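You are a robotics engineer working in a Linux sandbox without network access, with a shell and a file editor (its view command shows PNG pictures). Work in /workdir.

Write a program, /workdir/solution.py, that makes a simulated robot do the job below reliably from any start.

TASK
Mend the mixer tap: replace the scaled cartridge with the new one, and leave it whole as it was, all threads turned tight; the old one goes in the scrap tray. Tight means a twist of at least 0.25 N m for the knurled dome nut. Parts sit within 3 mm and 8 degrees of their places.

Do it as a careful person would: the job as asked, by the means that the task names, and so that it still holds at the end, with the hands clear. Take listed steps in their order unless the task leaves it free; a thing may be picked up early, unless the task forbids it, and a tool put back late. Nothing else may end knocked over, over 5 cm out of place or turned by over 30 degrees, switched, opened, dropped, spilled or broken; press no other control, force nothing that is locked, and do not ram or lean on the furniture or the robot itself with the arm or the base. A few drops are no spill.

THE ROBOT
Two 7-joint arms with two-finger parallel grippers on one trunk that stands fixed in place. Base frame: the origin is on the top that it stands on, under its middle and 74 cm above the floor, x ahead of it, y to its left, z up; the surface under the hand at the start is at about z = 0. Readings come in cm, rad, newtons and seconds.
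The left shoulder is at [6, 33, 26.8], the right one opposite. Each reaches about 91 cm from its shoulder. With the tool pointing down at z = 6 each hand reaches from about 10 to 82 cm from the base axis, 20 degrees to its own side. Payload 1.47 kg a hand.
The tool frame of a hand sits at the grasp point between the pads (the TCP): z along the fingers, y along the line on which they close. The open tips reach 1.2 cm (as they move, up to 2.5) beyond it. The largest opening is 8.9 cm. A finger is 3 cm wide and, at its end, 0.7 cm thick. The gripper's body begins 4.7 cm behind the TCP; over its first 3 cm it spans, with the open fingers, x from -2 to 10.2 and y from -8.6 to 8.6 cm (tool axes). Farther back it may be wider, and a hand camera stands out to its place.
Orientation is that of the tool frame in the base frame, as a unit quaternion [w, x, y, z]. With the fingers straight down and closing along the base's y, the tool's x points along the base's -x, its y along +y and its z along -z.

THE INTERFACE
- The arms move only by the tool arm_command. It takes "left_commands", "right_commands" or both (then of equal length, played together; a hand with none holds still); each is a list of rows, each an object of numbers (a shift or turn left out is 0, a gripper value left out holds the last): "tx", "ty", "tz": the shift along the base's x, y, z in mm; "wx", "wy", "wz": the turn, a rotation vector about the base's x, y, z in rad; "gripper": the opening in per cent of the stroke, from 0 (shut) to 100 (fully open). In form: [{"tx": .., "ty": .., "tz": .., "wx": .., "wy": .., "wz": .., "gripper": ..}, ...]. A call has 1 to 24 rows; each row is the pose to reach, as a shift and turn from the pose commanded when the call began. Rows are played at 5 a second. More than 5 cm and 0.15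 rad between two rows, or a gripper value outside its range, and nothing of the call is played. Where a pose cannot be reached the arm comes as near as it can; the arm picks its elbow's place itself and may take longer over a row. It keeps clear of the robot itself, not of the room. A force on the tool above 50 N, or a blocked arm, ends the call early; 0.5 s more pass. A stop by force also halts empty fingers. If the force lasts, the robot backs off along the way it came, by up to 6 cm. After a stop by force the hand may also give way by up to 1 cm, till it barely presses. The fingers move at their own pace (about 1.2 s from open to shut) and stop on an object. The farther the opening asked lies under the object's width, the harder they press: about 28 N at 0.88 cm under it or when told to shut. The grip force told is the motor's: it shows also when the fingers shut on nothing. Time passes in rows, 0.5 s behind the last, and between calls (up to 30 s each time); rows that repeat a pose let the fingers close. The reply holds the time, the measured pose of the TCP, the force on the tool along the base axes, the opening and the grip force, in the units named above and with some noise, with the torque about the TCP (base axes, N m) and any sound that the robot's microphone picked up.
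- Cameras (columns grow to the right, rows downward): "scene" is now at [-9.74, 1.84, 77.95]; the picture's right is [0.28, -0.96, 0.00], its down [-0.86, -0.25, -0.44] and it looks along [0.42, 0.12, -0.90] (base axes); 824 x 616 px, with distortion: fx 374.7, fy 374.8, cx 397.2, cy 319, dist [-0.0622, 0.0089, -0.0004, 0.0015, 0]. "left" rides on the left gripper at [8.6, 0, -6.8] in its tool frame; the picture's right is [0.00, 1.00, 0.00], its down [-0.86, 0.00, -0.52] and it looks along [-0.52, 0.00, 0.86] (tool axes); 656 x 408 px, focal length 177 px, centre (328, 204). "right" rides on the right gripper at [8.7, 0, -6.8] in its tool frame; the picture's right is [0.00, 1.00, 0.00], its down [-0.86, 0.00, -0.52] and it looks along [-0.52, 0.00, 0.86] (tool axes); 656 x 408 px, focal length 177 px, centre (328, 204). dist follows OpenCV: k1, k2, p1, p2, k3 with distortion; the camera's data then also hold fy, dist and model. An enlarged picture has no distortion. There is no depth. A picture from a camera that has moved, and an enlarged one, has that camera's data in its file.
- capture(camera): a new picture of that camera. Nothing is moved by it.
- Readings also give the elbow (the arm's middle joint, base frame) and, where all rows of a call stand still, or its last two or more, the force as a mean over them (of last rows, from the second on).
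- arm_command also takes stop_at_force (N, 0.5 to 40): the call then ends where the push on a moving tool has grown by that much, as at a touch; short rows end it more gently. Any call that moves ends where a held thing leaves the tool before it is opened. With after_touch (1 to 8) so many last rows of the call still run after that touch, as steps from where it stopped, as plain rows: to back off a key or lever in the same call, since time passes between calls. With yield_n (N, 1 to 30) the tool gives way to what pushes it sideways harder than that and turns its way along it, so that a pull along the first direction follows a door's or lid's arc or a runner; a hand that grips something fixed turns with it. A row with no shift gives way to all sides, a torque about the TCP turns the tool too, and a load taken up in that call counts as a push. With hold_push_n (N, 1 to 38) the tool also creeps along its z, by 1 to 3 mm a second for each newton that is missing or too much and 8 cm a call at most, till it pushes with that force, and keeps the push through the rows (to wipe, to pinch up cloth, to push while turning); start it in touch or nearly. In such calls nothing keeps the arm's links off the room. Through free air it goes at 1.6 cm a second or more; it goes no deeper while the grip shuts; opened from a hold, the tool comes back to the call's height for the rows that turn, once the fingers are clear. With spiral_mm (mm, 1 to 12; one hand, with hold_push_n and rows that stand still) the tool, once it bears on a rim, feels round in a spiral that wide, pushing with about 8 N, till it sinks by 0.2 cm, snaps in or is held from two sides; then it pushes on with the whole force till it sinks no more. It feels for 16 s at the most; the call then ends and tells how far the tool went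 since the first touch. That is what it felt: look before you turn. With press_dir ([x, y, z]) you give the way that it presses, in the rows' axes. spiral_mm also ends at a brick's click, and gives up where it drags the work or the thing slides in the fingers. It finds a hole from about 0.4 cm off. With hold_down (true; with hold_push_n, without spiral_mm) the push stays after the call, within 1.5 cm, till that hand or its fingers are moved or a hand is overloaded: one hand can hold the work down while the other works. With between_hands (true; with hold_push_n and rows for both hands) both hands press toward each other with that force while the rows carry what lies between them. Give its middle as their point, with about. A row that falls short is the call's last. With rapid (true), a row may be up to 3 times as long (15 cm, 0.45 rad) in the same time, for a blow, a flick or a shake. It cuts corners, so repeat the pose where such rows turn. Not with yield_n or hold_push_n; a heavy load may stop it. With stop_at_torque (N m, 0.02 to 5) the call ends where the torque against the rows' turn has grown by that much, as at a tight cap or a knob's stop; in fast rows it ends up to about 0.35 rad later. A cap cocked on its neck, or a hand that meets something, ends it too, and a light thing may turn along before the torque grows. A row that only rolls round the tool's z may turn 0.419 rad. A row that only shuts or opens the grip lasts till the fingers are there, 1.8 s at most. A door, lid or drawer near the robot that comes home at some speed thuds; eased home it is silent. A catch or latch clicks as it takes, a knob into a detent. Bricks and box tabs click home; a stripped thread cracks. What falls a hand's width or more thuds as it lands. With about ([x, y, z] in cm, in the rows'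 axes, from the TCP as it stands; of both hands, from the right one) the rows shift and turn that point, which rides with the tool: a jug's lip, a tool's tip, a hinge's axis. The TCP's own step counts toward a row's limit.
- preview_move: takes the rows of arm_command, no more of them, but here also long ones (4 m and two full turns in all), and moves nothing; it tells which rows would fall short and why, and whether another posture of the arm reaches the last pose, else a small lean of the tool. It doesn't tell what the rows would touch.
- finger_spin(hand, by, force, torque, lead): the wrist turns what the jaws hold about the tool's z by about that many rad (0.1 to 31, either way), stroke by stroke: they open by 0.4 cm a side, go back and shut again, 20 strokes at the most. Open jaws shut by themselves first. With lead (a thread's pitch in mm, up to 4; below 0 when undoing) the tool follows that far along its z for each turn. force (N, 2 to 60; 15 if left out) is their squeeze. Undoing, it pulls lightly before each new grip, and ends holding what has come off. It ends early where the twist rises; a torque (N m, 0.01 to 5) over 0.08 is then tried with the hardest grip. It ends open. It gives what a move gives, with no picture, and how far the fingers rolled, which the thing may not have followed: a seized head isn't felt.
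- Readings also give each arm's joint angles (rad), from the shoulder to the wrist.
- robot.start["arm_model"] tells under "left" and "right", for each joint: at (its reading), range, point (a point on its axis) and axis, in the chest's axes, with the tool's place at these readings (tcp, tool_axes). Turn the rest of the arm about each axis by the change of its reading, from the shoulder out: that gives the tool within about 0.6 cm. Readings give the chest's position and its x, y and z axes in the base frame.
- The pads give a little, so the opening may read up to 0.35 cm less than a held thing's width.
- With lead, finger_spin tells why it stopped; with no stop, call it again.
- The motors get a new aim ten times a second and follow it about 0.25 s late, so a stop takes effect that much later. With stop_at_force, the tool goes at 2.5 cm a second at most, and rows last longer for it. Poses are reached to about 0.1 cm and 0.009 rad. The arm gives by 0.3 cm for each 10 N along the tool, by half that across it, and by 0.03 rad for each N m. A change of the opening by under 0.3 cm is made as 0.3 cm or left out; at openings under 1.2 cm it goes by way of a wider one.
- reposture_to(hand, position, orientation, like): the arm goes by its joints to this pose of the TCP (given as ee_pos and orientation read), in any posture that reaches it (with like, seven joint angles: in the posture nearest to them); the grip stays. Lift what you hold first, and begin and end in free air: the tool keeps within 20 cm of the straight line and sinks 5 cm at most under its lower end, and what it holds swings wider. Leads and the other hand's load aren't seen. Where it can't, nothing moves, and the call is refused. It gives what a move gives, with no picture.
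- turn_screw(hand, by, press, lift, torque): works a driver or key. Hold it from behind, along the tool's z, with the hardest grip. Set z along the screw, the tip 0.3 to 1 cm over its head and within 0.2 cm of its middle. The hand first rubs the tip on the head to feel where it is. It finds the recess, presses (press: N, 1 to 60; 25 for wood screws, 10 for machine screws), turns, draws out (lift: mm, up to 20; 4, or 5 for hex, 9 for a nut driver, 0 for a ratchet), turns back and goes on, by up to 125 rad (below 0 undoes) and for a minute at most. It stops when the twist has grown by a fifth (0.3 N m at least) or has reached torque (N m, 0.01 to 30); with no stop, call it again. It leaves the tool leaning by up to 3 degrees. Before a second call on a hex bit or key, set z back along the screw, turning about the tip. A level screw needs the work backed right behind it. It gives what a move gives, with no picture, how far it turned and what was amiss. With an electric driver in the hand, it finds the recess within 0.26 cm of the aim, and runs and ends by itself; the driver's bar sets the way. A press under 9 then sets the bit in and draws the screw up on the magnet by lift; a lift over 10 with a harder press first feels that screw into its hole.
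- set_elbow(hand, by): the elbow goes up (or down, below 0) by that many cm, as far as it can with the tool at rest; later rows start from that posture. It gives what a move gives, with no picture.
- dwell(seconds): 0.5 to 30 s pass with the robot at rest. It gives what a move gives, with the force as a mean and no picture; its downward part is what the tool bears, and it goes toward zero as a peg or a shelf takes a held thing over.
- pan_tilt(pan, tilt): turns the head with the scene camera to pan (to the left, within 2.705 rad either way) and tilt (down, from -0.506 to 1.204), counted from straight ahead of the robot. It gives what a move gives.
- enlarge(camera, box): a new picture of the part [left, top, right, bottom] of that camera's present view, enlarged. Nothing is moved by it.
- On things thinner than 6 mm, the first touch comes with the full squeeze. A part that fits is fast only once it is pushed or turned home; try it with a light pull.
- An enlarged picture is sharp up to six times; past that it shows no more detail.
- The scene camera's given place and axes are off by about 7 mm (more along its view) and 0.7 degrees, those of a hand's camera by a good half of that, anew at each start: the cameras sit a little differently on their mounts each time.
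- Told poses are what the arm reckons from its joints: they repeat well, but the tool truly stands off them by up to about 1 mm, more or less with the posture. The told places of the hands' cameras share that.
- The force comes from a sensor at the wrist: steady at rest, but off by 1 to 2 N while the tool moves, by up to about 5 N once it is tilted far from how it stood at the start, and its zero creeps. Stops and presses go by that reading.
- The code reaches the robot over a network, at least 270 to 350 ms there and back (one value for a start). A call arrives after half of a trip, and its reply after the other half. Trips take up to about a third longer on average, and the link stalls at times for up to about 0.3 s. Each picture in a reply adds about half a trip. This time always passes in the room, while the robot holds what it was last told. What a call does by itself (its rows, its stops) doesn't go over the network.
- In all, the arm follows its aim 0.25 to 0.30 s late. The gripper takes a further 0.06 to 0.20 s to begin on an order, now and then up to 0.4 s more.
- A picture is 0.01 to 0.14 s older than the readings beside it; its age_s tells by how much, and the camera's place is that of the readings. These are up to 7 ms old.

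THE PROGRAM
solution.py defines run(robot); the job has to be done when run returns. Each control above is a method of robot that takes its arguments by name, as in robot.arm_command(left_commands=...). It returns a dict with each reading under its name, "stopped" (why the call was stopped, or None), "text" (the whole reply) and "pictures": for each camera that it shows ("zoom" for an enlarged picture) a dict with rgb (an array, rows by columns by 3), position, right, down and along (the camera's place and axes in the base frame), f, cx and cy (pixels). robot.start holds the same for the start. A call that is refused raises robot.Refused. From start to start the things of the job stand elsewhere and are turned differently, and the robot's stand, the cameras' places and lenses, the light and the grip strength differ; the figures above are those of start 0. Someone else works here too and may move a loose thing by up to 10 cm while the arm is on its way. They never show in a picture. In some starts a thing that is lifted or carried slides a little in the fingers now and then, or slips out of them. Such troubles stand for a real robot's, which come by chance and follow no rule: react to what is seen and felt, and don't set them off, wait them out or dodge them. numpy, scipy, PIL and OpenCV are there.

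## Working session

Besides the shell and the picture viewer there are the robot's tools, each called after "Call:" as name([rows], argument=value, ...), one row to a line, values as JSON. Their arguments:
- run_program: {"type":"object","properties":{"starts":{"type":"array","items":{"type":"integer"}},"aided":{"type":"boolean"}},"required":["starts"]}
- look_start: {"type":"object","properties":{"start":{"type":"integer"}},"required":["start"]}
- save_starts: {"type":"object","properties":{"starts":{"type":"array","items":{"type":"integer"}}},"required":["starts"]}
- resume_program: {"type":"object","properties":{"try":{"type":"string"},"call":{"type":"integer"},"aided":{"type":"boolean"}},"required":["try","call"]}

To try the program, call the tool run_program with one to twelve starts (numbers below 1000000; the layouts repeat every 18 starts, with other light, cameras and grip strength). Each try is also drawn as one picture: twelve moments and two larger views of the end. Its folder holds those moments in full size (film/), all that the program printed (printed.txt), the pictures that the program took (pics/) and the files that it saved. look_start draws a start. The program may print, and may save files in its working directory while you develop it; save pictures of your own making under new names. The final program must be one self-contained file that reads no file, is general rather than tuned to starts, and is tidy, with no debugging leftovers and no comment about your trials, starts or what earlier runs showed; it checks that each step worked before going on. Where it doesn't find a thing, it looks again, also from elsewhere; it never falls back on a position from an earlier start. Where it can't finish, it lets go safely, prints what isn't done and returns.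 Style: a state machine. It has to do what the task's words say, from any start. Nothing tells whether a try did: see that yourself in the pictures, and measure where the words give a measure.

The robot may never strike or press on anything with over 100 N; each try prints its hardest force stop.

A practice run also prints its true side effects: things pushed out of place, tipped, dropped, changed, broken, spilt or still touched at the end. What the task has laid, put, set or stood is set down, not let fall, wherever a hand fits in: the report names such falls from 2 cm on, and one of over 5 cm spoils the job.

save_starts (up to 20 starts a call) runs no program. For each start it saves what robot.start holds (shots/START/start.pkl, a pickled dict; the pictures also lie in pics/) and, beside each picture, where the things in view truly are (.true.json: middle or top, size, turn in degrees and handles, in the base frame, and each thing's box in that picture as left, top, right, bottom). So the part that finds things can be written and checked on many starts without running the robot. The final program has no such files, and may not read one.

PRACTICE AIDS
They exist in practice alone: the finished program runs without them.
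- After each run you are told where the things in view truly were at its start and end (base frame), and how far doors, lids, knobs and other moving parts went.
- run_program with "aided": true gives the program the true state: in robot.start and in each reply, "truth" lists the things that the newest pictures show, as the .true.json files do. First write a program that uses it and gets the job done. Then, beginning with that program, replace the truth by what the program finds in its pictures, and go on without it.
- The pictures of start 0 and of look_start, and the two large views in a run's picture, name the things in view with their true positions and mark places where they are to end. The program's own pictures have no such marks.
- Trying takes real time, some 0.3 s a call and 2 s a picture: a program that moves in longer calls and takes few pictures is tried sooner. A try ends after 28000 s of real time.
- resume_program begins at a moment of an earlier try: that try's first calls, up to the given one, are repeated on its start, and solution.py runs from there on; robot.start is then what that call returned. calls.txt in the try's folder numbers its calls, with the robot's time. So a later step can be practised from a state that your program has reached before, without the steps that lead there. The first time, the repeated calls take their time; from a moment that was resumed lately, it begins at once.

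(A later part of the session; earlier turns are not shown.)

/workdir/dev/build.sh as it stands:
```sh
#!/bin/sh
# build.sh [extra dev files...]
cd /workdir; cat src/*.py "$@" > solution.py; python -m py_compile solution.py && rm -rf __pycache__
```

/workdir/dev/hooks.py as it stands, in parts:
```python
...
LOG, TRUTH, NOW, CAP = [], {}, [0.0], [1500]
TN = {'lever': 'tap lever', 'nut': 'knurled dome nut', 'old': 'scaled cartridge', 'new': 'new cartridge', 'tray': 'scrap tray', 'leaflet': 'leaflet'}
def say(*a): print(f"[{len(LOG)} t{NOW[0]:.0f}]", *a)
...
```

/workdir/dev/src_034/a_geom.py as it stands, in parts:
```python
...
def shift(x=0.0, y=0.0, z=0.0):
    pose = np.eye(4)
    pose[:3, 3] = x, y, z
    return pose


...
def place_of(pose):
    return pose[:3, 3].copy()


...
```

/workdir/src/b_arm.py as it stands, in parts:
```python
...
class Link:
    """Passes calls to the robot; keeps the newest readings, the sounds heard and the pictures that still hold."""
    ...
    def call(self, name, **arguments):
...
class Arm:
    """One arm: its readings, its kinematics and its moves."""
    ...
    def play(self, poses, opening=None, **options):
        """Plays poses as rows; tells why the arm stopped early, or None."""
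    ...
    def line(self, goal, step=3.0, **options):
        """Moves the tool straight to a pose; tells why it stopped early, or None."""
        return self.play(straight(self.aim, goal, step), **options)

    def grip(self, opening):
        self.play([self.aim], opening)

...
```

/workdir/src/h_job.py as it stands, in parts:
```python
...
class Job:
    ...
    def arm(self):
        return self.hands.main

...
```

```bash
cd /workdir; cat dev/pr.sh; grep -v "stroke done\|preview:" runs/035_start304/printed.txt | cut -c1-230 | sed -n '1,200p' | grep -n "" | sed -n '40,150p'; for n in 306; do grep -i "setback" runs/035_start$n/printed.txt; done; cat dev/f1.txt | cut -c1-350
```

```text
#!/bin/sh
# pr.sh RUNDIR [grep pattern]
grep -v '^$' /workdir/runs/$1/printed.txt | sed -e 's/stopped in row \([0-9]*\) ([a-z]* hand): /row \1: /' -e 's/the force on the tool changed by as much as was asked.*tool got/TOUCH/' -e 's/; the commanded pose is now the measured one//' -e 's/arm_command //' -e 's/ \[\] / /' | grep -E "${2:-.}" | cut -c1-200
40:[148 t249]   examine tray right merit 0.99 at [12.66 -4.42 -0.03] yaw 50 tilt 0 | err [ 0.16  0.18 -0.04] -0deg truetilt 0
41:[149 t249]   load old seen True at [12.56 -4.03  7.81] yaw -103 tilt 0 | err [ 0.05 -0.02 -0.19] 0deg truetilt 0
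42:[152 t255]     arm_command right stopped: stopped in row 7 (right hand): the force on the tool changed by as much as was asked; the commanded pose now lies on the row's line, as far along as the tool got [] p [12.48, -3.99, 7.3] F
43:[152 t255]   lowered old to [12.5  -3.96  0.41] left -0.11
44:[155 t258]   examine old right merit 0.85 at [12.52 -4.01  0.4 ] yaw -104 tilt 0 | err [ 0.02 -0.01  0.  ] -2deg truetilt 0
45:[155 t258] == fit_cartridge cpu 26
46:[161 t268]   examine new right merit 0.81 at [ 3.09 14.39  0.  ] yaw -50 tilt 0 | err [ 0.    0.08 -0.  ] -2deg truetilt 0
47:[167 t274]   examine new right merit 0.80 at [ 3.09 14.38  0.01] yaw -47 tilt 0 | err [ 0.    0.06 -0.  ] 1deg truetilt 0
48:[170 t280]  right took new lean 0 roll -0.9 w 1.0 square True
49:[176 t288]   load new seen True at [26.9  15.68 12.12] yaw -45 tilt 0 | err [0.1  0.06 0.01] 0deg truetilt 0
50:[179 t293]     arm_command right stopped: stopped in row 8 (right hand): the force on the tool changed by as much as was asked; the commanded pose now lies on the row's line, as far along as the tool got [] p [26.84, 15.63, 16.64]
51:[179 t293]   lowered new to [26.87 15.6   7.7 ] left 1.93
52:[197 t319]   pressed to [26.9  15.63 14.65]
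53:[200 t322]   examine new right merit 0.73 at [26.86 15.62  7.62] yaw -46 tilt 0 | err [-0.04  0.02 -0.08] -1deg truetilt 0
54:[200 t322] == fit_nut cpu 28
55:[204 t329]   examine nut right merit 0.97 at [ 23.99 -11.01   0.06] yaw -30 tilt 0 | err [ 0.09 -0.02  0.05] 0deg truetilt 0
56:[207 t335]  right took nut lean 0 roll -1.4 w 5.24 square True
57:[210 t339]     arm_command right stopped: stopped in row 7 (right hand): the held thing left the tool; the commanded pose is now the measured one ['heard: thud'] p [24.06, -10.91, 21.16] F [0.0, -0.1, 0.2] w 0.75
58:Setback in setting the dome nut on: the dome nut slipped out of the fingers.
59:[211 t342] == take_stock cpu 28
60:[218 t352]   examine leaflet right merit 0.80 at [52.77  0.07 -0.01] yaw -150 tilt 0
61:[222 t352]   examine nut right merit 0.55 at [25.42 -8.87  2.57] yaw -135 tilt 180
62:[223 t352]   examine nut left merit 0.76 at [24.95 -8.43  2.57] yaw 165 tilt 180
63:[223 t352]   seek nut merit 0.76
64:[228 t364]   examine nut right merit 0.73 at [25.47 -8.82  2.57] yaw 165 tilt 180
65:[233 t370]   examine tray right merit 0.76 at [12.67 -4.43  0.02] yaw 50 tilt 0
66:[233 t370] == fit_nut cpu 34
67:[242 t389]  right took nut lean 38 roll -1.7 w 5.24 square False
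68:[243 t390]   park nut stance 90
69:[254 t408]   load nut seen True at [10.66 13.23 10.08] yaw -98 tilt 92 | err [-0.06  0.12  1.02] 0deg truetilt 92 BAD
70:[257 t415]     arm_command right stopped: stopped in row 13 (right hand): the force on the tool changed by as much as was asked; the commanded pose now lies on the row's line, as far along as the tool got [] p [10.3, 13.27, 3.12] 
71:[257 t415]   lowered nut to [10.73 13.17  2.61] left 0.14
72:[260 t418]   examine nut right merit 0.09 at [12.4  13.06 -0.01] yaw -60 tilt 0 | err [0.5  0.06 0.79] 0deg truetilt 90 BAD
73:[264 t418]   examine nut right merit 0.11 at [12.35 13.05  0.  ] yaw -0 tilt 0 | err [0.45 0.05 0.8 ] 0deg truetilt 90 BAD
74:[265 t418]   examine nut scene merit 0.03 at [ -1.27 -31.09   2.62] yaw 18 tilt 90 | err [-12.91 -45.14   0.8 ] 0deg truetilt 90 BAD
75:[266 t418]   examine nut left merit 0.02 at [10.78 11.76  0.  ] yaw 165 tilt 0 | err [-1.12 -1.24  0.8 ] 0deg truetilt 90 BAD
76:[267 t418]   examine nut left merit 0.02 at [10.78 11.77  0.  ] yaw 165 tilt 0 | err [-1.12 -1.23  0.8 ] 0deg truetilt 90 BAD
77:[267 t418]   seek nut merit 0.11
78:[425 t519]   examine nut right merit 0.07 at [12.5  12.91 -0.01] yaw 0 tilt 0 | err [ 0.6  -0.09  0.79] -0deg truetilt 90 BAD
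79:[426 t519]   examine nut left merit 0.05 at [10.23 12.69  2.56] yaw -165 tilt 180 | err [-1.67 -0.31  0.8 ] -0deg truetilt 90 BAD
80:[427 t519]   examine nut left merit 0.09 at [10.13 12.79  2.59] yaw -150 tilt 172 | err [-1.79 -0.32  0.69] -0deg truetilt 90 BAD
81:[428 t519]   examine nut scene merit 0.02 at [ -1.54 -31.22   2.62] yaw 11 tilt 90 | err [-13.27 -45.34   0.8 ] -0deg truetilt 90 BAD
82:[428 t519]   seek nut merit 0.09
83:[536 t519]   swarm nut n2 merit 0.51 at [10.67 13.19  2.53] yaw -123 tilt 92 | err [-0.04  0.09  0.66] -0deg truetilt 90 BAD
84:[537 t519]   examine nut right merit 0.16 at [12.93 12.62  2.61] yaw -97 tilt 90 | err [-0.15 -0.26  0.8 ] 0deg truetilt 90 BAD
85:[537 t519]   look_round nut near [13.  12.5  2. ] merit 0.51 at [10.67 13.19  2.53] yaw -123 tilt 92 | err [-0.04  0.09  0.66] -0deg truetilt 90 BAD
86:[624 t685]   calibrated left 8 tap [26.89 15.56 -0.  ] -44.8 [11.9, 13.0, 2.7] -43.0 [-0.13 -0.09 -0.11] [0.58 0.54 0.21]
87:[631 t700]  right shoved nut: False
88:[658 t700]  left shoved nut: False
89:Setback in setting the dome nut on: the dome nut lies where no hand can get at it.
90:[665 t730] == take_stock cpu 171
91:[666 t730] == fit_nut cpu 171
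92:[736 t782]  right shoved nut: False
93:[763 t782]  left shoved nut: False
94:Setback in setting the dome nut on: the dome nut lies where no hand can get at it.
95:[770 t812] == take_stock cpu 206
96:[771 t812] == fit_nut cpu 206
97:[841 t863]  right shoved nut: False
98:[868 t863]  left shoved nut: False
99:Setback in setting the dome nut on: the dome nut lies where no hand can get at it.
100:[875 t892] == take_stock cpu 239
101:[876 t892] == fit_nut cpu 239
102:[946 t942]  right shoved nut: False
103:[973 t942]  left shoved nut: False
104:Setback in setting the dome nut on: the dome nut lies where no hand can get at it.
105:[980 t972] == take_stock cpu 271
106:[981 t972] == fit_nut cpu 271
107:[1051 t1022]  right shoved nut: False
108:[1078 t1022]  left shoved nut: False
109:Setback in setting the dome nut on: the dome nut lies where no hand can get at it.
110:[1085 t1051] == take_stock cpu 303
111:[1086 t1051] == fit_nut cpu 303
112:[1156 t1101]  right shoved nut: False
113:[1183 t1101]  left shoved nut: False
114:Setback in setting the dome nut on: the dome nut lies where no hand can get at it.
115:[1190 t1131] == withdraw cpu 336
116:Not done: setting the dome nut on; tightening the dome nut; setting the lever on; pressing the lever home; the last look
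117:[1191 t1138] END cpu 336
118:.                                                                                                                                                                                                                                     
1 L1 FAIL [(('scrap_old', 'old'), 'tilt', 90, 'tap', array([ 1.8, -9.6]), 'foot', 29.0, 'leaf', 14.4)] gap 6.0 sim 278 cpu 230 puts 2 sw 0.66 short 0 [('the scaled cartridge slipped out of the fingers.', 1), ('the scaled cartridge lies where no hand can get at it.', 6), ('putting the scaled cartridge in the tray; fitting the new cartridge; setting 
25 L7 ok [(('fit_cartridge', 'new'), 'tilt', 90, 'tap', array([ -5.8, -11.5]), 'foot', 21.3, 'leaf', 23.8)] gap -0.5 sim 358 cpu 20 puts 8 sw 0.73 short 0 
28 L10 FAIL [(('fit_cartridge', 'new'), 'tilt', 90, 'tap', array([ 1.7, -5.9]), 'foot', 32.0, 'leaf', 20.4)] gap 6.0 sim 342 cpu 176 puts 3 sw 0.74 short 0 [('the new cartridge slipped out of the fingers.', 1), ('the new cartridge lies where no hand can get at it.', 6), ('fitting the new cartridge; setting the dome nut on; tightening the dome nut; 
46 L10 FAIL [(('fit_cartridge', 'new'), 'tilt', 90, 'tap', array([-4.9, -7.7]), 'foot', 31.5, 'leaf', 26.6)] gap 6.0 sim 340 cpu 48 puts 3 sw 0.74 short 0 [('the new cartridge slipped out of the fingers.', 1), ('the new cartridge lies where no hand can get at it.', 6), ('fitting the new cartridge; setting the dome nut on; tightening the dome nut; s
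topple 69 of 72
```

View /workdir/runs/035_start304/film.png

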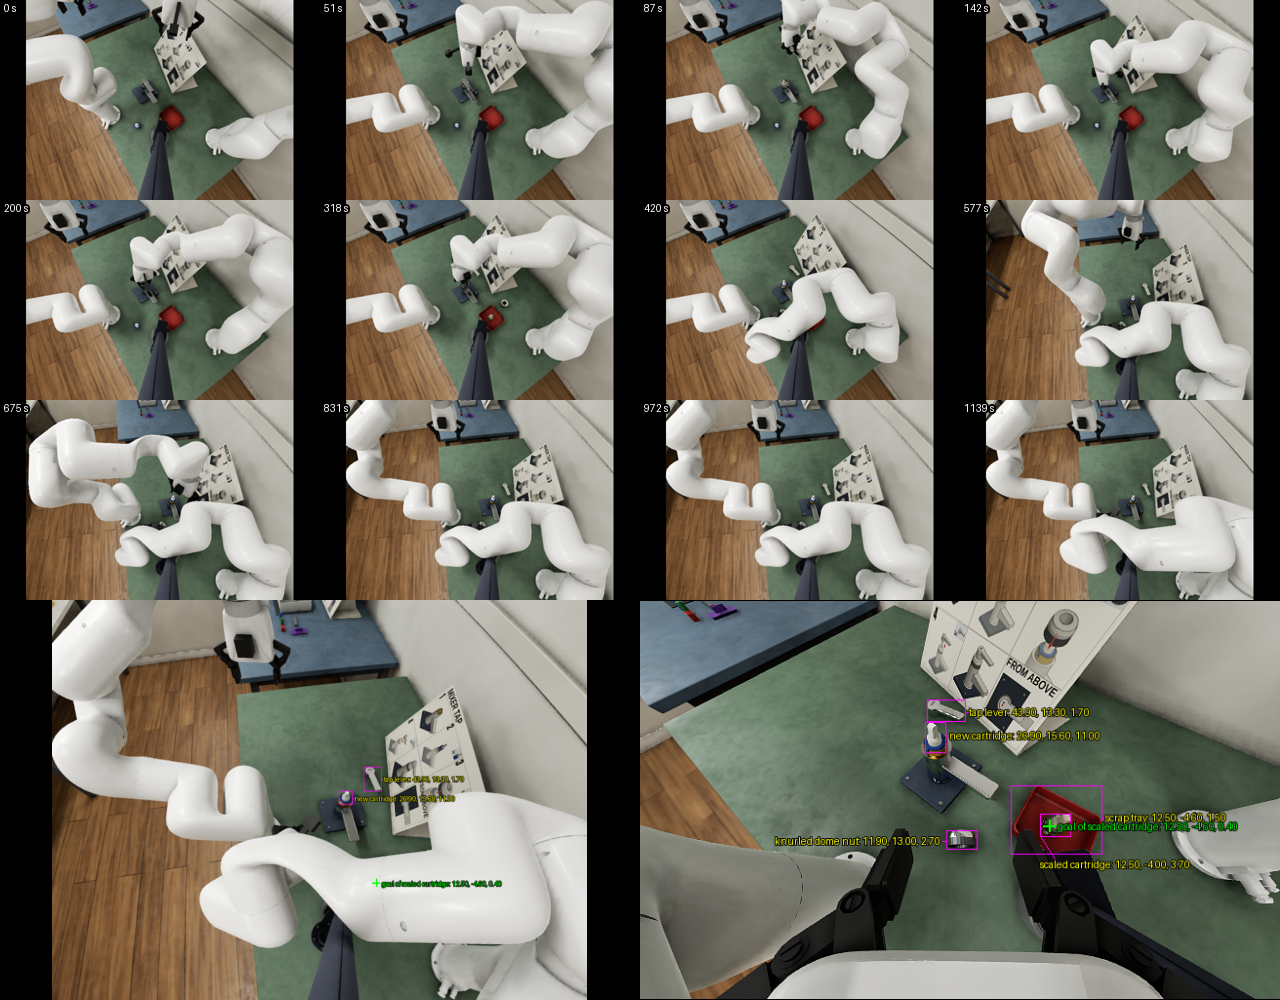

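```bash
cd /workdir; grep "preview:" runs/035_start304/printed.txt | sed 's/row [0-9, ]*(/(/' | cut -c1-200 | awk '{k=$0; sub(/^\[[0-9]* t[0-9]*\]/,"",k); gsub(/[0-9.]+/,"N",k); if(k!=p) print; p=k}' | head -30; cd dev; cat a1.py; python a1.py 035_start304 240 275 | cut -c1-220;  python a1.py 035_start304 655 666 | cut -c1-220; cat f2.txt f3.txt | cut -c1-300
```

```text
[244 t390]    preview: right hand would fall short: (row 20: the arm would meet the robot's body; short by 3.2 cm and 0.105 rad; no clear posture reaches the last pose fr
[245 t390]    preview: right hand would fall short: (row 21: the arm would meet the robot's body; short by 0.8 cm and 0.087 rad; no clear posture reaches the last pose from h
[246 t390]    preview: right hand would fall short: (row 20: the arm would meet the robot's body; short by 0.7 cm and 0.017 rad; no clear posture reaches the last pose fr
[269 t427]    preview: right hand would fall short: (row 5: the arm would meet the other arm; short by 0.3 cm and 0.0 rad; 
[270 t427]    preview: right hand would fall short: (row 3: the arm would meet the other arm; short by 0.4 cm and
[272 t427]    preview: right hand would fall short: (row 5: the arm would meet the other arm; short by 0.3 cm and 0
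[273 t427]    preview: right hand would fall short: (row 4: the arm would meet the other arm; short by 5.9 cm an
[275 t427]    preview: right hand would fall short: (row 5: the arm would meet the other arm; short by 0.3 cm and 0
[276 t427]    preview: right hand would fall short: (row 4: the arm would meet the other arm; short by 3.1 cm an
[278 t427]    preview: right hand would fall short: (row 5: the arm would meet the other arm; short by 0.3 cm and 0.0 rad; 
[279 t427]    preview: right hand would fall short: (row 4: the arm would meet the other arm; short by 3.1 cm and 0.
[282 t427]    preview: right hand would fall short: (row 4: the arm would meet the other arm; short by 5.9 cm an
[284 t427]    preview: right hand would fall short: (row 5: the arm would meet the other arm; short by 0.3 cm and 0.0 rad; another posture of the arm reach
[285 t427]    preview: right hand would fall short: (row 4: the arm would meet the other arm; short by 3.1 cm and 0.0 rad; another posture of the arm reaches the la
[286 t427]    preview: right hand would fall short: (row 4: the arm would meet the other arm; short by 3.1 cm and 0.0 rad; another posture of the ar
[287 t427]    preview: right hand would fall short: (row 5: the arm would meet the other arm; short by 0.3 cm and 0.0 rad; another posture of the arm r
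[288 t427]    preview: right hand would fall short: (row 4: the arm would meet the other arm; short by 3.1 cm and 0.0 rad; another posture of the arm reaches the la
[289 t427]    preview: right hand would fall short: (row 4: the arm would meet the other arm; short by 3.1 cm and 0.0 rad; another posture of th
[290 t427]    preview: right hand would fall short: (row 5: the arm would meet the other arm; short by 3.1 cm and 0
[291 t427]    preview: right hand would fall short: (row 3: the arm would meet the other arm; short by 0.4 cm
[293 t427]    preview: right hand would fall short: (row 5: the arm would meet the other arm; short by 0.3 cm and 0
[294 t427]    preview: right hand would fall short: (row 4: the arm would meet the other arm; short by 5.9 cm an
[296 t427]    preview: right hand would fall short: (row 5: the arm would meet the other arm; short by 0.3 cm and 0
[297 t427]    preview: right hand would fall short: (row 4: the arm would meet the other arm; short by 5.9 cm an
[299 t427]    preview: right hand would fall short: (row 5: the arm would meet the other arm; short by 0.3 cm and 0
[300 t427]    preview: right hand would fall short: (row 4: the arm would meet the other arm; short by 3.1 cm an
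[302 t427]    preview: right hand would fall short: (row 5: the arm would meet the other arm; short by 3.1 cm and 0
[303 t427]    preview: right hand would fall short: (row 3: the arm would meet the other arm; short by 0.4 cm
[305 t427]    preview: right hand would fall short: (row 4: the arm would meet the other arm; short by 4.2 cm an
[306 t427]    preview: right hand would fall short: (row 3: the arm would meet the other arm; short by 6.1 cm and 0.0 rad; an
# a1.py RUN first last : joints and model gaps of logged calls
import sys; from vis import *; from replay import logof, unpack
run=sys.argv[1]; L=logof(run); S=pickle.load(open(glob.glob(f'/workdir/runs/{run}*/seen.pkl')[0],'rb'))
st=unpack(L[0][2]); l=StillLink(st); arms=[Arm(l,a) for a in('right','left')]; room=Room(arms)
for c in('scene','left','right'): room.mat.add(View(st['pictures'][c]))
for i in range(int(sys.argv[2]),int(sys.argv[3])):
    n,a,r=L[i]
    if n in('capture','enlarge'): continue
    side='left' if 'left_commands' in a or a.get('hand')=='left' else 'right'; arm=arms[side=='left']
    if n=='preview_move': print(i,'preview',r['text'][:260].replace('\n',' ')); continue
    l.now=r; room.poses=[s for s in S if s[1]<=i][-1][3]; b=arm.link_balls(arm.joints); P=arm.posture(arm.pose)
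    mast=min((s.distance(b[:,:3])-b[:,3]).min() for s in CAMERA_MAST)
    print(i,n[:9],side,len(a.get(side+'_commands',[])),place_of(arm.pose),'lean',round(np.degrees(lean_of(arm.pose))),'j',arm.joints,'gap %.1f wall %.1f mast %.1f'%(room.link_gap(arm,arm.joints),(room.mat.room_ahead(b[:,:3])-b[:,3]).min(),mast),'nat',None if P is None else round(room.link_gap(arm,P),1), r['stopped'] and r['stopped'][:60], r['text'][:200] if 'out of reach' in r['text'] else '')
240 arm_comma right 5 [25.53 -9.22  2.98] lean 38 j [ 0.56 -0.04  0.06  2.85  1.48  0.61  0.56] gap 2.8 wall 12.3 mast 11.6 nat 2.8 None 
241 arm_comma right 1 [25.56 -9.24  3.  ] lean 38 j [ 0.56 -0.04  0.06  2.85  1.47  0.61  0.56] gap 2.8 wall 12.3 mast 11.6 nat 2.8 None 
242 arm_comma right 3 [25.59 -9.25  5.48] lean 38 j [ 0.55 -0.17  0.07  2.88  1.34  0.64  0.71] gap 4.2 wall 12.8 mast 12.3 nat 4.2 None 
243 preview right hand would fall short: row 20, 21, 22, 23, 24 (row 20: the arm would meet the robot's body; short by 3.2 cm and 0.105 rad; no clear posture reaches the last pose from here; it does with the tool turned 
244 preview right hand would fall short: row 21, 22, 23, 24 (row 21: the arm would meet the robot's body; short by 0.8 cm and 0.087 rad; no clear posture reaches the last pose from here; it does with the tool turned by [
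245 preview right hand would fall short: row 20, 21, 22, 23, 24 (row 20: the arm would meet the robot's body; short by 0.7 cm and 0.017 rad; no clear posture reaches the last pose from here; it does with the tool turned 
246 preview every row is in reach
247 arm_comma right 19 [20.73  2.73 26.92] lean 8 j [ 0.42 -0.37  0.72  2.19  0.12  1.27  1.79] gap 6.0 wall 20.5 mast 13.4 nat 6.0 None 
248 reposture right 0 [20.73  2.77 26.84] lean 7 j [ 1.2  -0.26  0.04  2.19 -0.11  1.27  2.  ] gap 6.0 wall 14.1 mast 14.5 nat 6.0 None 
249 arm_comma right 11 [10.25 13.19 26.84] lean 53 j [ 1.5   0.2   0.41  1.87 -0.86  1.63  2.25] gap 6.0 wall 20.8 mast -1.9 nat 6.0 None 
250 reposture right 0 [10.3  13.18 26.85] lean 52 j [ 1.83  0.18  0.04  1.88 -0.81  1.58  2.21] gap 6.0 wall 20.8 mast -1.9 nat 6.0 None 
251 arm_comma right 6 [10.24 13.31 10.46] lean 52 j [ 1.61  0.45  0.26  1.99 -0.94  1.38  2.52] gap 6.0 wall 20.8 mast -1.5 nat 6.0 None 
254 arm_comma right 1 [10.28 13.31 10.45] lean 54 j [ 1.54  0.48  0.36  1.97 -0.98  1.44  2.55] gap 6.0 wall 20.8 mast -1.1 nat 6.0 None 
255 arm_comma right 2 [10.29 13.28  6.41] lean 54 j [ 1.55  0.57  0.34  1.96 -1.02  1.4   2.62] gap 6.0 wall 20.8 mast -0.9 nat 6.0 None 
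256 arm_comma right 15 [10.3  13.27  3.12] lean 54 j [ 1.56  0.65  0.32  1.94 -1.05  1.37  2.67] gap 6.0 wall 20.8 mast -0.6 nat 6.0 stopped in row 13 (right hand): the force on the tool change 
257 arm_comma right 1 [10.3  13.26  3.12] lean 54 j [ 1.56  0.65  0.32  1.94 -1.05  1.37  2.67] gap 6.0 wall 20.8 mast -0.6 nat 6.0 None 
258 arm_comma right 3 [ 6.73 13.68  5.77] lean 54 j [ 1.44  0.68  0.56  1.88 -1.08  1.54  2.69] gap 6.0 wall 20.8 mast -0.6 nat 6.0 None 
267 pan_tilt right 0 [ 6.73 13.69  5.76] lean 54 j [ 1.44  0.68  0.56  1.88 -1.08  1.54  2.69] gap 6.0 wall 20.8 mast -0.5 nat 6.0 None 
268 preview right hand would fall short: row 5, 6, 7, 8, 9, 10, 11, 12, 13, 14, 15, 16, 17, 18, 19, 20, 21, 22 (row 5: the arm would meet the other arm; short by 0.3 cm and 0.0 rad; another posture of the arm reaches the
269 preview right hand would fall short: row 3, 4, 5, 6, 7, 8, 9, 10, 11, 12, 13, 14, 15, 16, 17, 18, 19, 20, 21, 22, 23 (row 3: the arm would meet the other arm; short by 0.4 cm and 0.0 rad; another posture of the arm r
270 preview right hand would fall short: row 3, 4, 5, 6, 7, 8, 9, 10, 11, 12, 13, 14, 15, 16, 17, 18, 19, 20, 21, 22, 23 (row 3: the arm would meet the other arm; short by 0.4 cm and 0.0 rad; another posture of the arm r
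271 preview right hand would fall short: row 5, 6, 7, 8, 9, 10, 11, 12, 13, 14, 15, 16, 17, 18, 19, 20, 21, 22, 23, 24 (row 5: the arm would meet the other arm; short by 0.3 cm and 0.0 rad; another posture of the arm rea
272 preview right hand would fall short: row 4, 5, 6, 7, 8, 9, 10, 11, 12, 13, 14, 15, 16, 17, 18, 19, 20, 21, 22, 23, 24 (row 4: the arm would meet the other arm; short by 5.9 cm and 0.0 rad; another posture of the arm 
273 preview right hand would fall short: row 4, 5, 6, 7, 8, 9, 10, 11, 12, 13, 14, 15, 16, 17, 18, 19, 20, 21, 22, 23, 24 (row 4: the arm would meet the other arm; short by 5.9 cm and 0.0 rad; another posture of the arm 
274 preview right hand would fall short: row 5, 6, 7, 8, 9, 10, 11, 12, 13, 14, 15, 16, 17, 18, 19, 20, 21, 22, 23, 24 (row 5: the arm would meet the other arm; short by 0.3 cm and 0.0 rad; another posture of the arm rea
655 preview right hand would fall short: row 6, 7, 8, 9, 10, 11, 12, 13, 14, 15, 16, 17, 18, 19, 20, 21, 22, 23, 24 (row 6: the arm would meet the other arm; short by 5.2 cm and 0.0 rad; another posture of the arm reache
656 preview right hand would fall short: row 3, 4, 5, 6, 9, 10, 11, 12, 13, 14, 15, 16, 17, 18, 19, 20, 21, 22, 23, 24 (row 3: the arm would meet the other arm; short by 0.8 cm and 0.0 rad; another posture of the arm rea
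657 preview right hand would fall short: row 4, 5, 6, 7, 8, 9, 10, 11, 12, 13, 14, 15, 16, 17, 18, 19, 20, 21, 22, 23, 24 (row 4: the arm would meet the other arm; short by 5.2 cm and 0.0 rad; another posture of the arm 
658 preview every row is in reach
659 arm_comma left 2 [28.49 45.99 37.99] lean 0 j [ 0.81 -1.09 -0.59  2.15 -0.56  1.94  0.81] gap 6.0 wall 40.4 mast 16.5 nat 6.0 None 
660 reposture left 0 [28.53 45.95 38.01] lean 0 j [ 0.13 -0.8  -0.37  2.2  -0.27  1.7   0.36] gap 6.0 wall 42.9 mast 14.6 nat 6.0 None 
661 reposture left 0 [28.49 45.93 37.97] lean 0 j [-0.51 -0.71 -0.01  2.21 -0.01  1.65  0.01] gap 6.0 wall 44.0 mast 16.5 nat 6.0 None 
662 arm_comma left 1 [28.48 45.94 37.99] lean 0 j [-0.5  -0.71 -0.01  2.21 -0.01  1.65  0.01] gap 6.0 wall 44.0 mast 16.5 nat 6.0 None 
663 reposture left 0 [28.49 46.   37.97] lean 0 j [ 0.2  -0.82 -0.4   2.2  -0.3   1.71  0.4 ] gap 6.0 wall 42.8 mast 14.7 nat 6.0 None 
664 reposture left 0 [28.5  46.01 38.02] lean 0 j [ 0.82 -1.09 -0.6   2.15 -0.57  1.94  0.81] gap 6.0 wall 40.3 mast 16.6 nat 6.0 None 
665 preview every row is in reach
moved 54 of 54
upright 36 of 36
```

```bash
cd /workdir; grep -i -A3 "setback" runs/035_start306/printed.txt | cut -c1-200 | head -20; grep -c "" runs/035_start306/printed.txt; dev/pr.sh 035_start306 "took|park|lowered" | head -30; for r in runs/034_start*; do echo $r; dev/pr.sh $(basename $r) "." | grep -A7 "park nut stance 90" | grep -E "load nut|lowered nut|examine nut right|examine nut left" | cut -c1-150 | head -14; done
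```

```text
136
[49 t83]  right took lever lean 0 roll -2.4 w 3.81 square True
[51 t87]   park lever stance 0
[59 t100]   lowered lever to [28.89  1.61  0.  ] left -0.19
[68 t115]  right took nut lean 0 roll -1.9 w 5.29 square True
[220 t366]   park nut stance 0
[229 t380]   lowered nut to [30. 13.  0.] left 0.00
[238 t407]  right took old lean 8 roll -1.3 w 1.0 square False
[249 t424]   lowered old to [ 19.24 -10.17   0.4 ] left -0.01
[267 t449]  right took new lean 0 roll -1.2 w 1.0 square True
[276 t461]   lowered new to [18.1  25.    7.69] left 1.97
[305 t506]  right took nut lean 0 roll 0.2 w 5.24 square True
[314 t522]   lowered nut to [18.1  25.    9.59] left 0.57
[324 t537]  right took nut lean 0 roll -1.9 w 5.29 square True
[434 t770]  right took lever lean 0 roll -0.0 w 3.81 square True
[444 t786]   lowered lever to [18.1  25.   12.39] left 0.36
runs/034_start1
runs/034_start11
runs/034_start12
[283 t502]   load nut seen True at [ 46.31 -41.94   9.95] yaw -156 tilt 87 | err [ 0.13 -0.2   1.04] 0deg truetilt 87 BAD
[286 t507]   lowered nut to [ 46.41 -42.21   2.61] left 0.18
[289 t511]   examine nut right merit 0.02 at [ 43.85 -38.18   2.63] yaw 82 tilt 90
[293 t511]   examine nut right merit 0.87 at [ 43.91 -36.53   2.72] yaw -0 tilt 180
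[300 t530]   examine nut right merit 0.79 at [ 43.84 -36.56   2.6 ] yaw -0 tilt 180
[314 t560]   load nut seen True at [ 46.38 -42.19  10.07] yaw 38 tilt 90 | err [ 0.1  -0.14  0.55] -0deg truetilt 90 BAD
[317 t566]   lowered nut to [ 46.41 -42.21   2.62] left 0.10
[320 t569]   examine nut right merit 0.17 at [ 45.13 -40.27   0.05] yaw -75 tilt 13 | err [-0.37  0.65 -0.46] -0deg truetilt 90 BAD
[324 t569]   examine nut right merit 0.16 at [ 45.8  -40.21   0.09] yaw 0 tilt 11 | err [ 0.22  0.73 -0.3 ] 0deg truetilt 90 BAD
[325 t569]   examine nut left merit 0.07 at [ 46.27 -45.86  -0.  ] yaw -0 tilt 0 | err [ 0.67 -4.76  0.1 ] 0deg truetilt 90 BAD
[326 t569]   examine nut left merit 0.08 at [ -3.44 -33.45   2.62] yaw 70 tilt 90 | err [-48.     7.34   0.1 ] -0deg truetilt 90 BAD
[493 t861]   load nut seen True at [ 46.39 -42.15  10.13] yaw -161 tilt 90 | err [ 0.11 -0.2   1.02] 0deg truetilt 90 BAD
[496 t867]   lowered nut to [ 46.41 -42.21   2.61] left 0.13
[499 t870]   examine nut right merit 0.13 at [ 45.75 -40.03   2.63] yaw -71 tilt 90 | err [ 0.03 -0.08  0.81] 0deg truetilt 90 BAD
runs/034_start13
[164 t279]   load nut seen True at [ 53.36 -30.96  10.14] yaw -88 tilt 90 | err [0.12 0.   0.91] -0deg truetilt 90 BAD
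[167 t285]   lowered nut to [ 53.28 -30.94   2.61] left 0.00
[170 t288]   examine nut right merit 0.09 at [ 49.95 -31.01   0.66] yaw -60 tilt 6 | err [ 3.04 -0.3   0.39] 0deg truetilt 180 BAD
[176 t288]   examine nut right merit 0.04 at [ 43.79 -33.93   2.62] yaw -171 tilt 90 | err [-3.35 -2.08 -0.01] -0deg truetilt 180 BAD
[195 t328]   load nut seen True at [ 56.17 -26.15  10.04] yaw -31 tilt 90 | err [ 0.03 -0.1   0.72] 0deg truetilt 90 BAD
[198 t333]   lowered nut to [ 56.2  -26.26   2.62] left -0.05
[201 t336]   examine nut right merit 0.85 at [ 56.3  -19.93   2.71] yaw 105 tilt 179
[219 t378]   load nut seen True at [ 56.22 -26.15  10.32] yaw 8 tilt 91 | err [ 0.08 -0.1   1.18] 0deg truetilt 91 BAD
[222 t384]   lowered nut to [ 56.2  -26.26   2.61] left 0.16
[225 t387]   examine nut right merit 0.01 at [ 55.54 -23.09   2.62] yaw -94 tilt 90 | err [ 0.76 -3.46  0.  ] 0deg truetilt 180 BAD
[229 t387]   examine nut right merit 0.80 at [ 56.07 -19.72   2.58] yaw 90 tilt 180 | err [ 0.07 -0.02  0.02] -0deg truetilt 180
[235 t403]   examine nut right merit 0.71 at [ 56.06 -19.7    2.57] yaw 90 tilt 180 | err [0.07 0.   0.01] -0deg truetilt 180
[249 t429]   load nut seen True at [ 56.25 -26.28  10.14] yaw -171 tilt 90 | err [ 0.11 -0.12  1.02] -0deg truetilt 90 BAD
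[252 t435]   lowered nut to [ 56.2  -26.26   2.61] left 0.09
runs/034_start16
runs/034_start17
runs/034_start2
runs/034_start3
[173 t287]   load nut seen True at [ 48.34 -24.27  10.2 ] yaw 12 tilt 89 | err [ 0.17 -0.05  0.88] 0deg truetilt 89 BAD
[176 t292]   lowered nut to [ 48.3  -24.25   2.61] left 0.20
[179 t295]   examine nut right merit 0.13 at [ 47.99 -22.03   2.62] yaw -166 tilt 90 | err [-0.01 -0.12  0.8 ] 0deg truetilt 90 BAD
[183 t295]   examine nut right merit 0.15 at [ 47.99 -22.03   2.62] yaw 13 tilt 90 | err [-0.01 -0.12  0.8 ] 0deg truetilt 90 BAD
[185 t295]   examine nut left merit 0.11 at [ 49.67 -26.9   -0.03] yaw -0 tilt 0 | err [ 1.47 -3.9   0.77] -0deg truetilt 90 BAD
[361 t572]   load nut seen True at [ 48.3  -24.14  10.11] yaw 14 tilt 90 | err [ 0.1  -0.06  0.49] 0deg truetilt 90 BAD
[364 t577]   lowered nut to [ 48.3  -24.25   2.62] left 0.04
[367 t580]   examine nut right merit 0.16 at [ 48.05 -22.08   2.62] yaw -166 tilt 90 | err [-0.05 -0.16  0.21] -0deg truetilt 90
[371 t580]   examine nut right merit 0.14 at [ 48.03 -22.08   2.63] yaw 14 tilt 90 | err [-0.06 -0.17  0.21] -0deg truetilt 90
[373 t580]   examine nut left merit 0.12 at [ 49.73 -26.96  -0.03] yaw -0 tilt 0 | err [ 1.43 -3.96  0.16] -0deg truetilt 90 BAD
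runs/034_start4
runs/034_start6
runs/034_start8
runs/034_start9
[164 t284]   load nut seen True at [ 60.2  -28.27  10.1 ] yaw -174 tilt 90 | err [ 0.01 -0.17  1.08] -0deg truetilt 90 BAD
[167 t289]   lowered nut to [ 60.14 -28.27   2.61] left 0.11
[170 t292]   examine nut right merit 0.15 at [ 59.53 -26.11   2.61] yaw 8 tilt 90 | err [-0.05 -0.38  0.89] -0deg truetilt 90 BAD
[174 t292]   examine nut right merit 0.14 at [ 59.55 -26.11   2.61] yaw 7 tilt 90 | err [-0.04 -0.39  0.89] 0deg truetilt 90 BAD
[175 t292]   examine nut right merit 0.14 at [ 59.7  -26.09   2.62] yaw 10 tilt 90 | err [ 0.15 -0.33  0.9 ] 0deg truetilt 90 BAD
```

```bash
cd /workdir; dev/pr.sh 034_start3 "took|park|lowered|Setback|==|look_round|shove|STAGE|drop" | sed -n '3,40p' | cut -c1-170; dev/pr.sh 034_start13 "took|park|lowered|Setback|==|look_round|shove|STAGE|drop" | sed -n '3,40p' | cut -c1-170; sed -n '196,204p' runs/034_start13/calls.txt | cut -c1-200; head -3 runs/034_start13/calls.txt | cut -c1-200; cat dev/x23.py
```

```text
[43 t66] == take_stock cpu 16
[51 t80]  right took lever lean 0 roll 0.3 w 3.8 square True
[53 t83]   park lever stance 0
[61 t93]   lowered lever to [34.56  4.36  0.  ] left -0.04
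[70 t107]  right took nut lean 0 roll 0.1 w 5.28 square True
[127 t212] == take_stock cpu 18
[160 t255]   look_round nut near [32.8  14.02  1.42] merit 0.60 at [32.51 14.36  2.9 ] yaw 40 tilt 160 | err [0.02 0.09 0.54] -0deg truetilt 162 BAD
[166 t272]  right took nut lean 23 roll 1.4 w 5.32 square False
[167 t274]   park nut stance 90
[176 t292]   lowered nut to [ 48.3  -24.25   2.61] left 0.20
[212 t340]   look_round nut near [ 48.5 -23.    2. ] merit 0.65 at [ 48.49 -24.16   2.67] yaw 12 tilt 91 | err [ 0.09 -0.07  0.84] 0deg truetilt 90 BAD
[219 t358]  right took nut lean 17 roll 1.4 w 5.28 square False
[220 t359]   park nut stance 15
[229 t371]   lowered nut to [ 44.1  -21.32   0.68] left 0.17
[242 t393]  right took nut lean 0 roll -0.5 w 5.24 square True
[253 t411] == take_stock cpu 53
[275 t441]  right took nut lean 0 roll 0.3 w 5.24 square True
[276 t443] Setback the dome nut does not come off
[276 t443] == take_stock cpu 58
[286 t455]  right took nut lean 0 roll 0.3 w 5.24 square True
[287 t456] Setback the dome nut does not come off
[287 t456] == take_stock cpu 58
[297 t468]  right took nut lean 0 roll 0.3 w 5.24 square True
[309 t485] == take_stock cpu 59
[332 t518]  right took nut lean 8 roll 0.1 w 5.16 square False
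[333 t520]   park nut stance 180
[343 t541]   lowered nut to [ 44.   -25.     2.56] left -0.02
[353 t556]  right took nut lean 30 roll -0.2 w 5.28 square False
[354 t557]   park nut stance 90
[364 t577]   lowered nut to [ 48.3  -24.25   2.62] left 0.04
[400 t623]   look_round nut near [ 48.5 -23.    2. ] merit 0.65 at [ 48.58 -24.2    2.68] yaw 12 tilt 91 | err [ 0.07 -0.11  0.23] 0deg truetilt 90
[407 t640]  right took nut lean 18 roll 1.4 w 5.24 square False
[408 t641]   park nut stance 15
[417 t654]   lowered nut to [ 44.1  -21.32   0.68] left -0.01
[430 t675]  right took nut lean 0 roll -0.6 w 5.28 square True
[431 t676]   park nut stance 0
[439 t685]   lowered nut to [ 44. -25.   0.] left -0.04
[442 t688] == take_stock cpu 95
[43 t65] == take_stock cpu 15
[49 t78]  right took lever lean 0 roll 1.3 w 3.8 square True
[51 t82]   park lever stance 0
[60 t95]   lowered lever to [ 45.23 -19.92   0.  ] left -0.00
[70 t112]  right took nut lean 0 roll -0.3 w 5.2 square True
[127 t217] == take_stock cpu 17
[152 t256]  right took nut lean 52 roll -1.9 w 5.28 square False
[153 t257]   park nut stance 90
[167 t285]   lowered nut to [ 53.28 -30.94   2.61] left 0.00
[187 t313]  right took nut lean 30 roll -0.0 w 5.25 square False
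[188 t314]   park nut stance 90
[198 t333]   lowered nut to [ 56.2  -26.26   2.62] left -0.05
[210 t358]  right took nut lean 29 roll -2.5 w 5.28 square False
[211 t359]   park nut stance 90
[222 t384]   lowered nut to [ 56.2  -26.26   2.61] left 0.16
[241 t414]  right took nut lean 30 roll -0.0 w 5.28 square False
[242 t416]   park nut stance 90
[252 t435]   lowered nut to [ 56.2  -26.26   2.61] left 0.09
[271 t465]  right took nut lean 30 roll 0.0 w 5.28 square False
[272 t466]   park nut stance 90
[282 t485]   lowered nut to [ 56.2  -26.26   2.61] left 0.11
[301 t515]  right took nut lean 30 roll 0.0 w 5.28 square False
[302 t516]   park nut stance 90
[312 t535]   lowered nut to [ 56.2  -26.26   2.61] left 0.12
[315 t538] Setback the dome nut cannot be got into the right grip
[315 t538] == take_stock cpu 67
[325 t559]  right took nut lean 29 roll -1.8 w 5.28 square False
[326 t560]   park nut stance 90
[337 t582]   lowered nut to [ 56.2  -26.26   2.61] left 0.18
[356 t612]  right took nut lean 30 roll -0.2 w 5.25 square False
[357 t614]   park nut stance 90
[367 t633]   lowered nut to [ 56.2  -26.26   2.62] left 0.10
[407 t684]   look_round nut near [ 55.5 -24.5   2. ] merit 0.64 at [ 56.7  -26.11   2.75] yaw 9 tilt 90 | err [ 0.06 -0.06  1.12] 0deg truetilt 90 BAD
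[414 t701]  right took nut lean 19 roll 1.4 w 5.28 square False
[415 t703]   park nut stance 15
[424 t715]   lowered nut to [ 52.01 -31.33   0.68] left 0.05
[436 t734]  right took nut lean 0 roll -0.0 w 5.28 square True
[448 t753] == take_stock cpu 93
196 331.3 s arm_command
197 333.4 s arm_command
198 334.8 s arm_command
199 336.3 s arm_command
200 336.6 s enlarge
201 337.6 s preview_move
202 342.5 s arm_command
203 347.3 s arm_command
204 349.3 s arm_command
1 1.8 s enlarge
2 5.6 s enlarge
3 7.4 s enlarge

# staged drops over the tap: samples how parts come to rest, and practises the recovery
CAP[0] = 2100
def truth_of(job, name):
    for cam in (job.arm.side, 'scene'):
        job.link.pictures.pop(cam, None); job.eyes.wide(cam)
        if TN[name] in TRUTH: return TRUTH[TN[name]]
def views(job):
    tap, arm = job.room.poses['tap'], job.arm; points = carry(tap, np.r_[circle(8, 0, 8), circle(5, 15, 8)] + [0, -2, 0]); first = len(LOG)
    for roll in (-1.9, -0.6, 0.6, 1.9):
        if job.hands.go_look(arm, points, roll + np.array([0, 0.3, -0.3]), [4, 0, 27]):
            job.eyes.close_up(arm.side, points, 2.0); SEEN.append(('view', len(LOG) - 1, [arm.side], dict(job.room.poses), {}, dict(job.eyes.corrections), []))
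    say('VIEWS', first, len(LOG))
def get(job, name):
    for visit in range(4):
        try:
            job.take_stock()
            job.hands.fetch(name, lambda grip: next(job.room.seatings(job.arm, name, grip), [None])[0] if grip.square else None)
            return True
        except Setback as e: say('Setback', e)
    say('FAILED', name)
def drop(job, name, rng):
    room, arm, hands = job.room, job.arm, job.hands
    r, a = rng.uniform(0, 5.5), rng.uniform(0, 6.28); h = CLEAR_HEIGHT[name] - SEAT_HEIGHT[name] + rng.uniform(1.5, 4.5)
    options = [(s, shift(r * np.cos(a), r * np.sin(a), h) @ p @ turn(z=rng.normal() * 0.3)) for s, p in room.seatings(arm, name, arm.hold)]
    hands.bring_over(arm, options, 0.0); at = arm.load_pose
    arm.grip(arm.opening + rng.choice([0.35, 0.7])); arm.play([arm.aim] * 3); arm.grip(0)
    room.last_seen[name], arm.held, arm.hold = at, None, None; job.link.call('dwell', seconds=2.0)
    if arm.opening > 0.4: arm.grip(arm.opening + 2); say('still between the fingers'); hands.move(arm, shift(z=4) @ arm.aim)
    t = truth_of(job, name); rel = t and carry(inverse(room.poses['tap']), t['centre'])
    say('DROP', name, carry(inverse(room.poses['tap']), place_of(at)), '->', rel, t and (t.get('tilt'), t['foot_top_z'], round(t['yaw'] - np.degrees(yaw_of(room.poses['tap'])))))
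    if t is not None and t['centre'][2] < -5: raise RuntimeError('off the table or hidden')
_outlooks = Hands.outlooks
Hands.outlooks = lambda s, near: itertools.islice(_outlooks(s, near), 9 if 'tap' in s.room.poses else 99)
def main(robot):
    rng = np.random.default_rng(int(robot.start['pictures']['scene']['rgb'].sum()) + SEED)
    job = Job(robot); job.survey(); job.measure_tap(); first = rng.choice(3, p=FIRST); say('first', first)
    for k, name in enumerate(('lever', 'nut', 'old')):
        if name == 'nut':
            job.take_nut_to_turn(); Strokes(job.hands, 1).undo(); job.hands.lift(job.arm)
        elif not get(job, name): return
        for _ in range(0 if k < first else 3 if k < 2 else 9):
            try: drop(job, name, rng)
            except Setback as e: say('Setback in drop', e)
            if not get(job, name): return
            say('RECOVERED', name)
        try: job.hands.park(job.arm)
        except Setback as e:
            say('NATURAL', e)
            if not get(job, name): return
            say('RECOVERED', name); job.hands.park(job.arm)
    job.withdraw()
SEED, FIRST = 0, [0.45, 0.35, 0.2]
```

```bash
cd /workdir; cat > dev/x24.py <<'E'

def main(robot):
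    link = Link(robot); arm = Arm(link, 'right')
    def show(tag):
        r = link.call('capture', camera='right'); t = TRUTH.get(TN['nut'])
        if t is None: link.call('capture', camera='scene'); t = TRUTH.get(TN['nut'])
        say(tag, place_of(arm.pose), 'F', arm.force, 'w', arm.opening, t and (t['centre'], t.get('tilt'), t['foot_top_z']))
    print(arm.pose); show('start')
    arm.play([arm.aim] * 3); show('rest')
    arm.grip(arm.opening + 1.8); show('open')
    link.call('dwell', seconds=1.5); show('waited')
    arm.line(arm.aim @ shift(z=-4.5), 1.5); show('back')
E
dev/build.sh dev/hooks.py dev/x24.py
```

```text
(no output)
```

Call:
resume_program(try="034_start13", call=197, aided=true)

```text
start 13: the program ran to its end; ended at 342 s after 9 calls; force stops 0; side effects: none; picture: runs/036_start13/film.png
truly, at the start (base frame, cm): new cartridge middle [20.2, -29.8, 3.3], turned -167.0 degrees; knurled dome nut middle [19.8, -8.5, 10.9], turned 45.0 degrees; tap lever middle [22.2, -10.9, 14.1], turned 45.0 degrees; scrap top [36.3, -39.7, 0.4], turned -79.0 degrees; leaflet middle [36.8, 6.1, 13.3], turned -25.0 degrees; scrap tray middle [36.3, -39.7, 1.5], turned -79.0 degrees
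truly, at the end (base frame, cm): new cartridge middle [20.2, -29.8, 3.3], turned -167.0 degrees; knurled dome nut middle [56.3, -19.8, 1.3], turned -104.0 degrees; tap lever middle [42.0, -21.0, 1.7], turned -72.0 degrees; scaled cartridge middle [19.8, -8.5, 11.0], turned 45.0 degrees; scrap top [36.3, -39.7, 0.4], turned -79.0 degrees; scrap tray middle [36.3, -39.7, 1.5], turned -79.0 degrees; leaflet middle [36.8, 6.1, 13.3], turned -25.0 degrees
[[ -0.08   0.99  -0.14  56.33]
 [  0.49   0.16   0.86 -26.82]
 [  0.87  -0.    -0.5    2.74]
 [  0.     0.     0.     1.  ]]
[2 t333] start [ 56.33 -26.82   2.74] F [0.6 0.1 1. ] w 5.25 ([56.0, -25.0, 2.6], 90, [-0.8, 6.0])
[4 t335] rest [ 56.33 -26.82   2.74] F [0.8 0.1 0.8] w 5.25 ([56.0, -25.0, 2.6], 90, [-0.8, 6.0])
[6 t337] open [ 56.33 -26.82   2.74] F [0.7 0.2 0.5] w 7.08 ([56.3, -19.8, 1.3], 180, [0.0, 2.6])
[8 t340] waited [ 56.33 -26.82   2.74] F [0.7 0.2 0.5] w 7.08 ([56.3, -19.8, 1.3], 180, [0.0, 2.6])
[10 t342] back [ 56.9  -30.67   4.96] F [0.9 0.5 0.3] w 7.08 ([56.3, -19.8, 1.3], 180, [0.0, 2.6])
[10 t342] END cpu 1
.                                                                                                                                                                                                                                                                                                                                                                                                                                                                                                                                                                                                                                                                                                                                                                                                                                                                                                                                                                                                                                                                                                                                                                                                                                                                                                                                                      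                                                                                                                                                                                                      .
```

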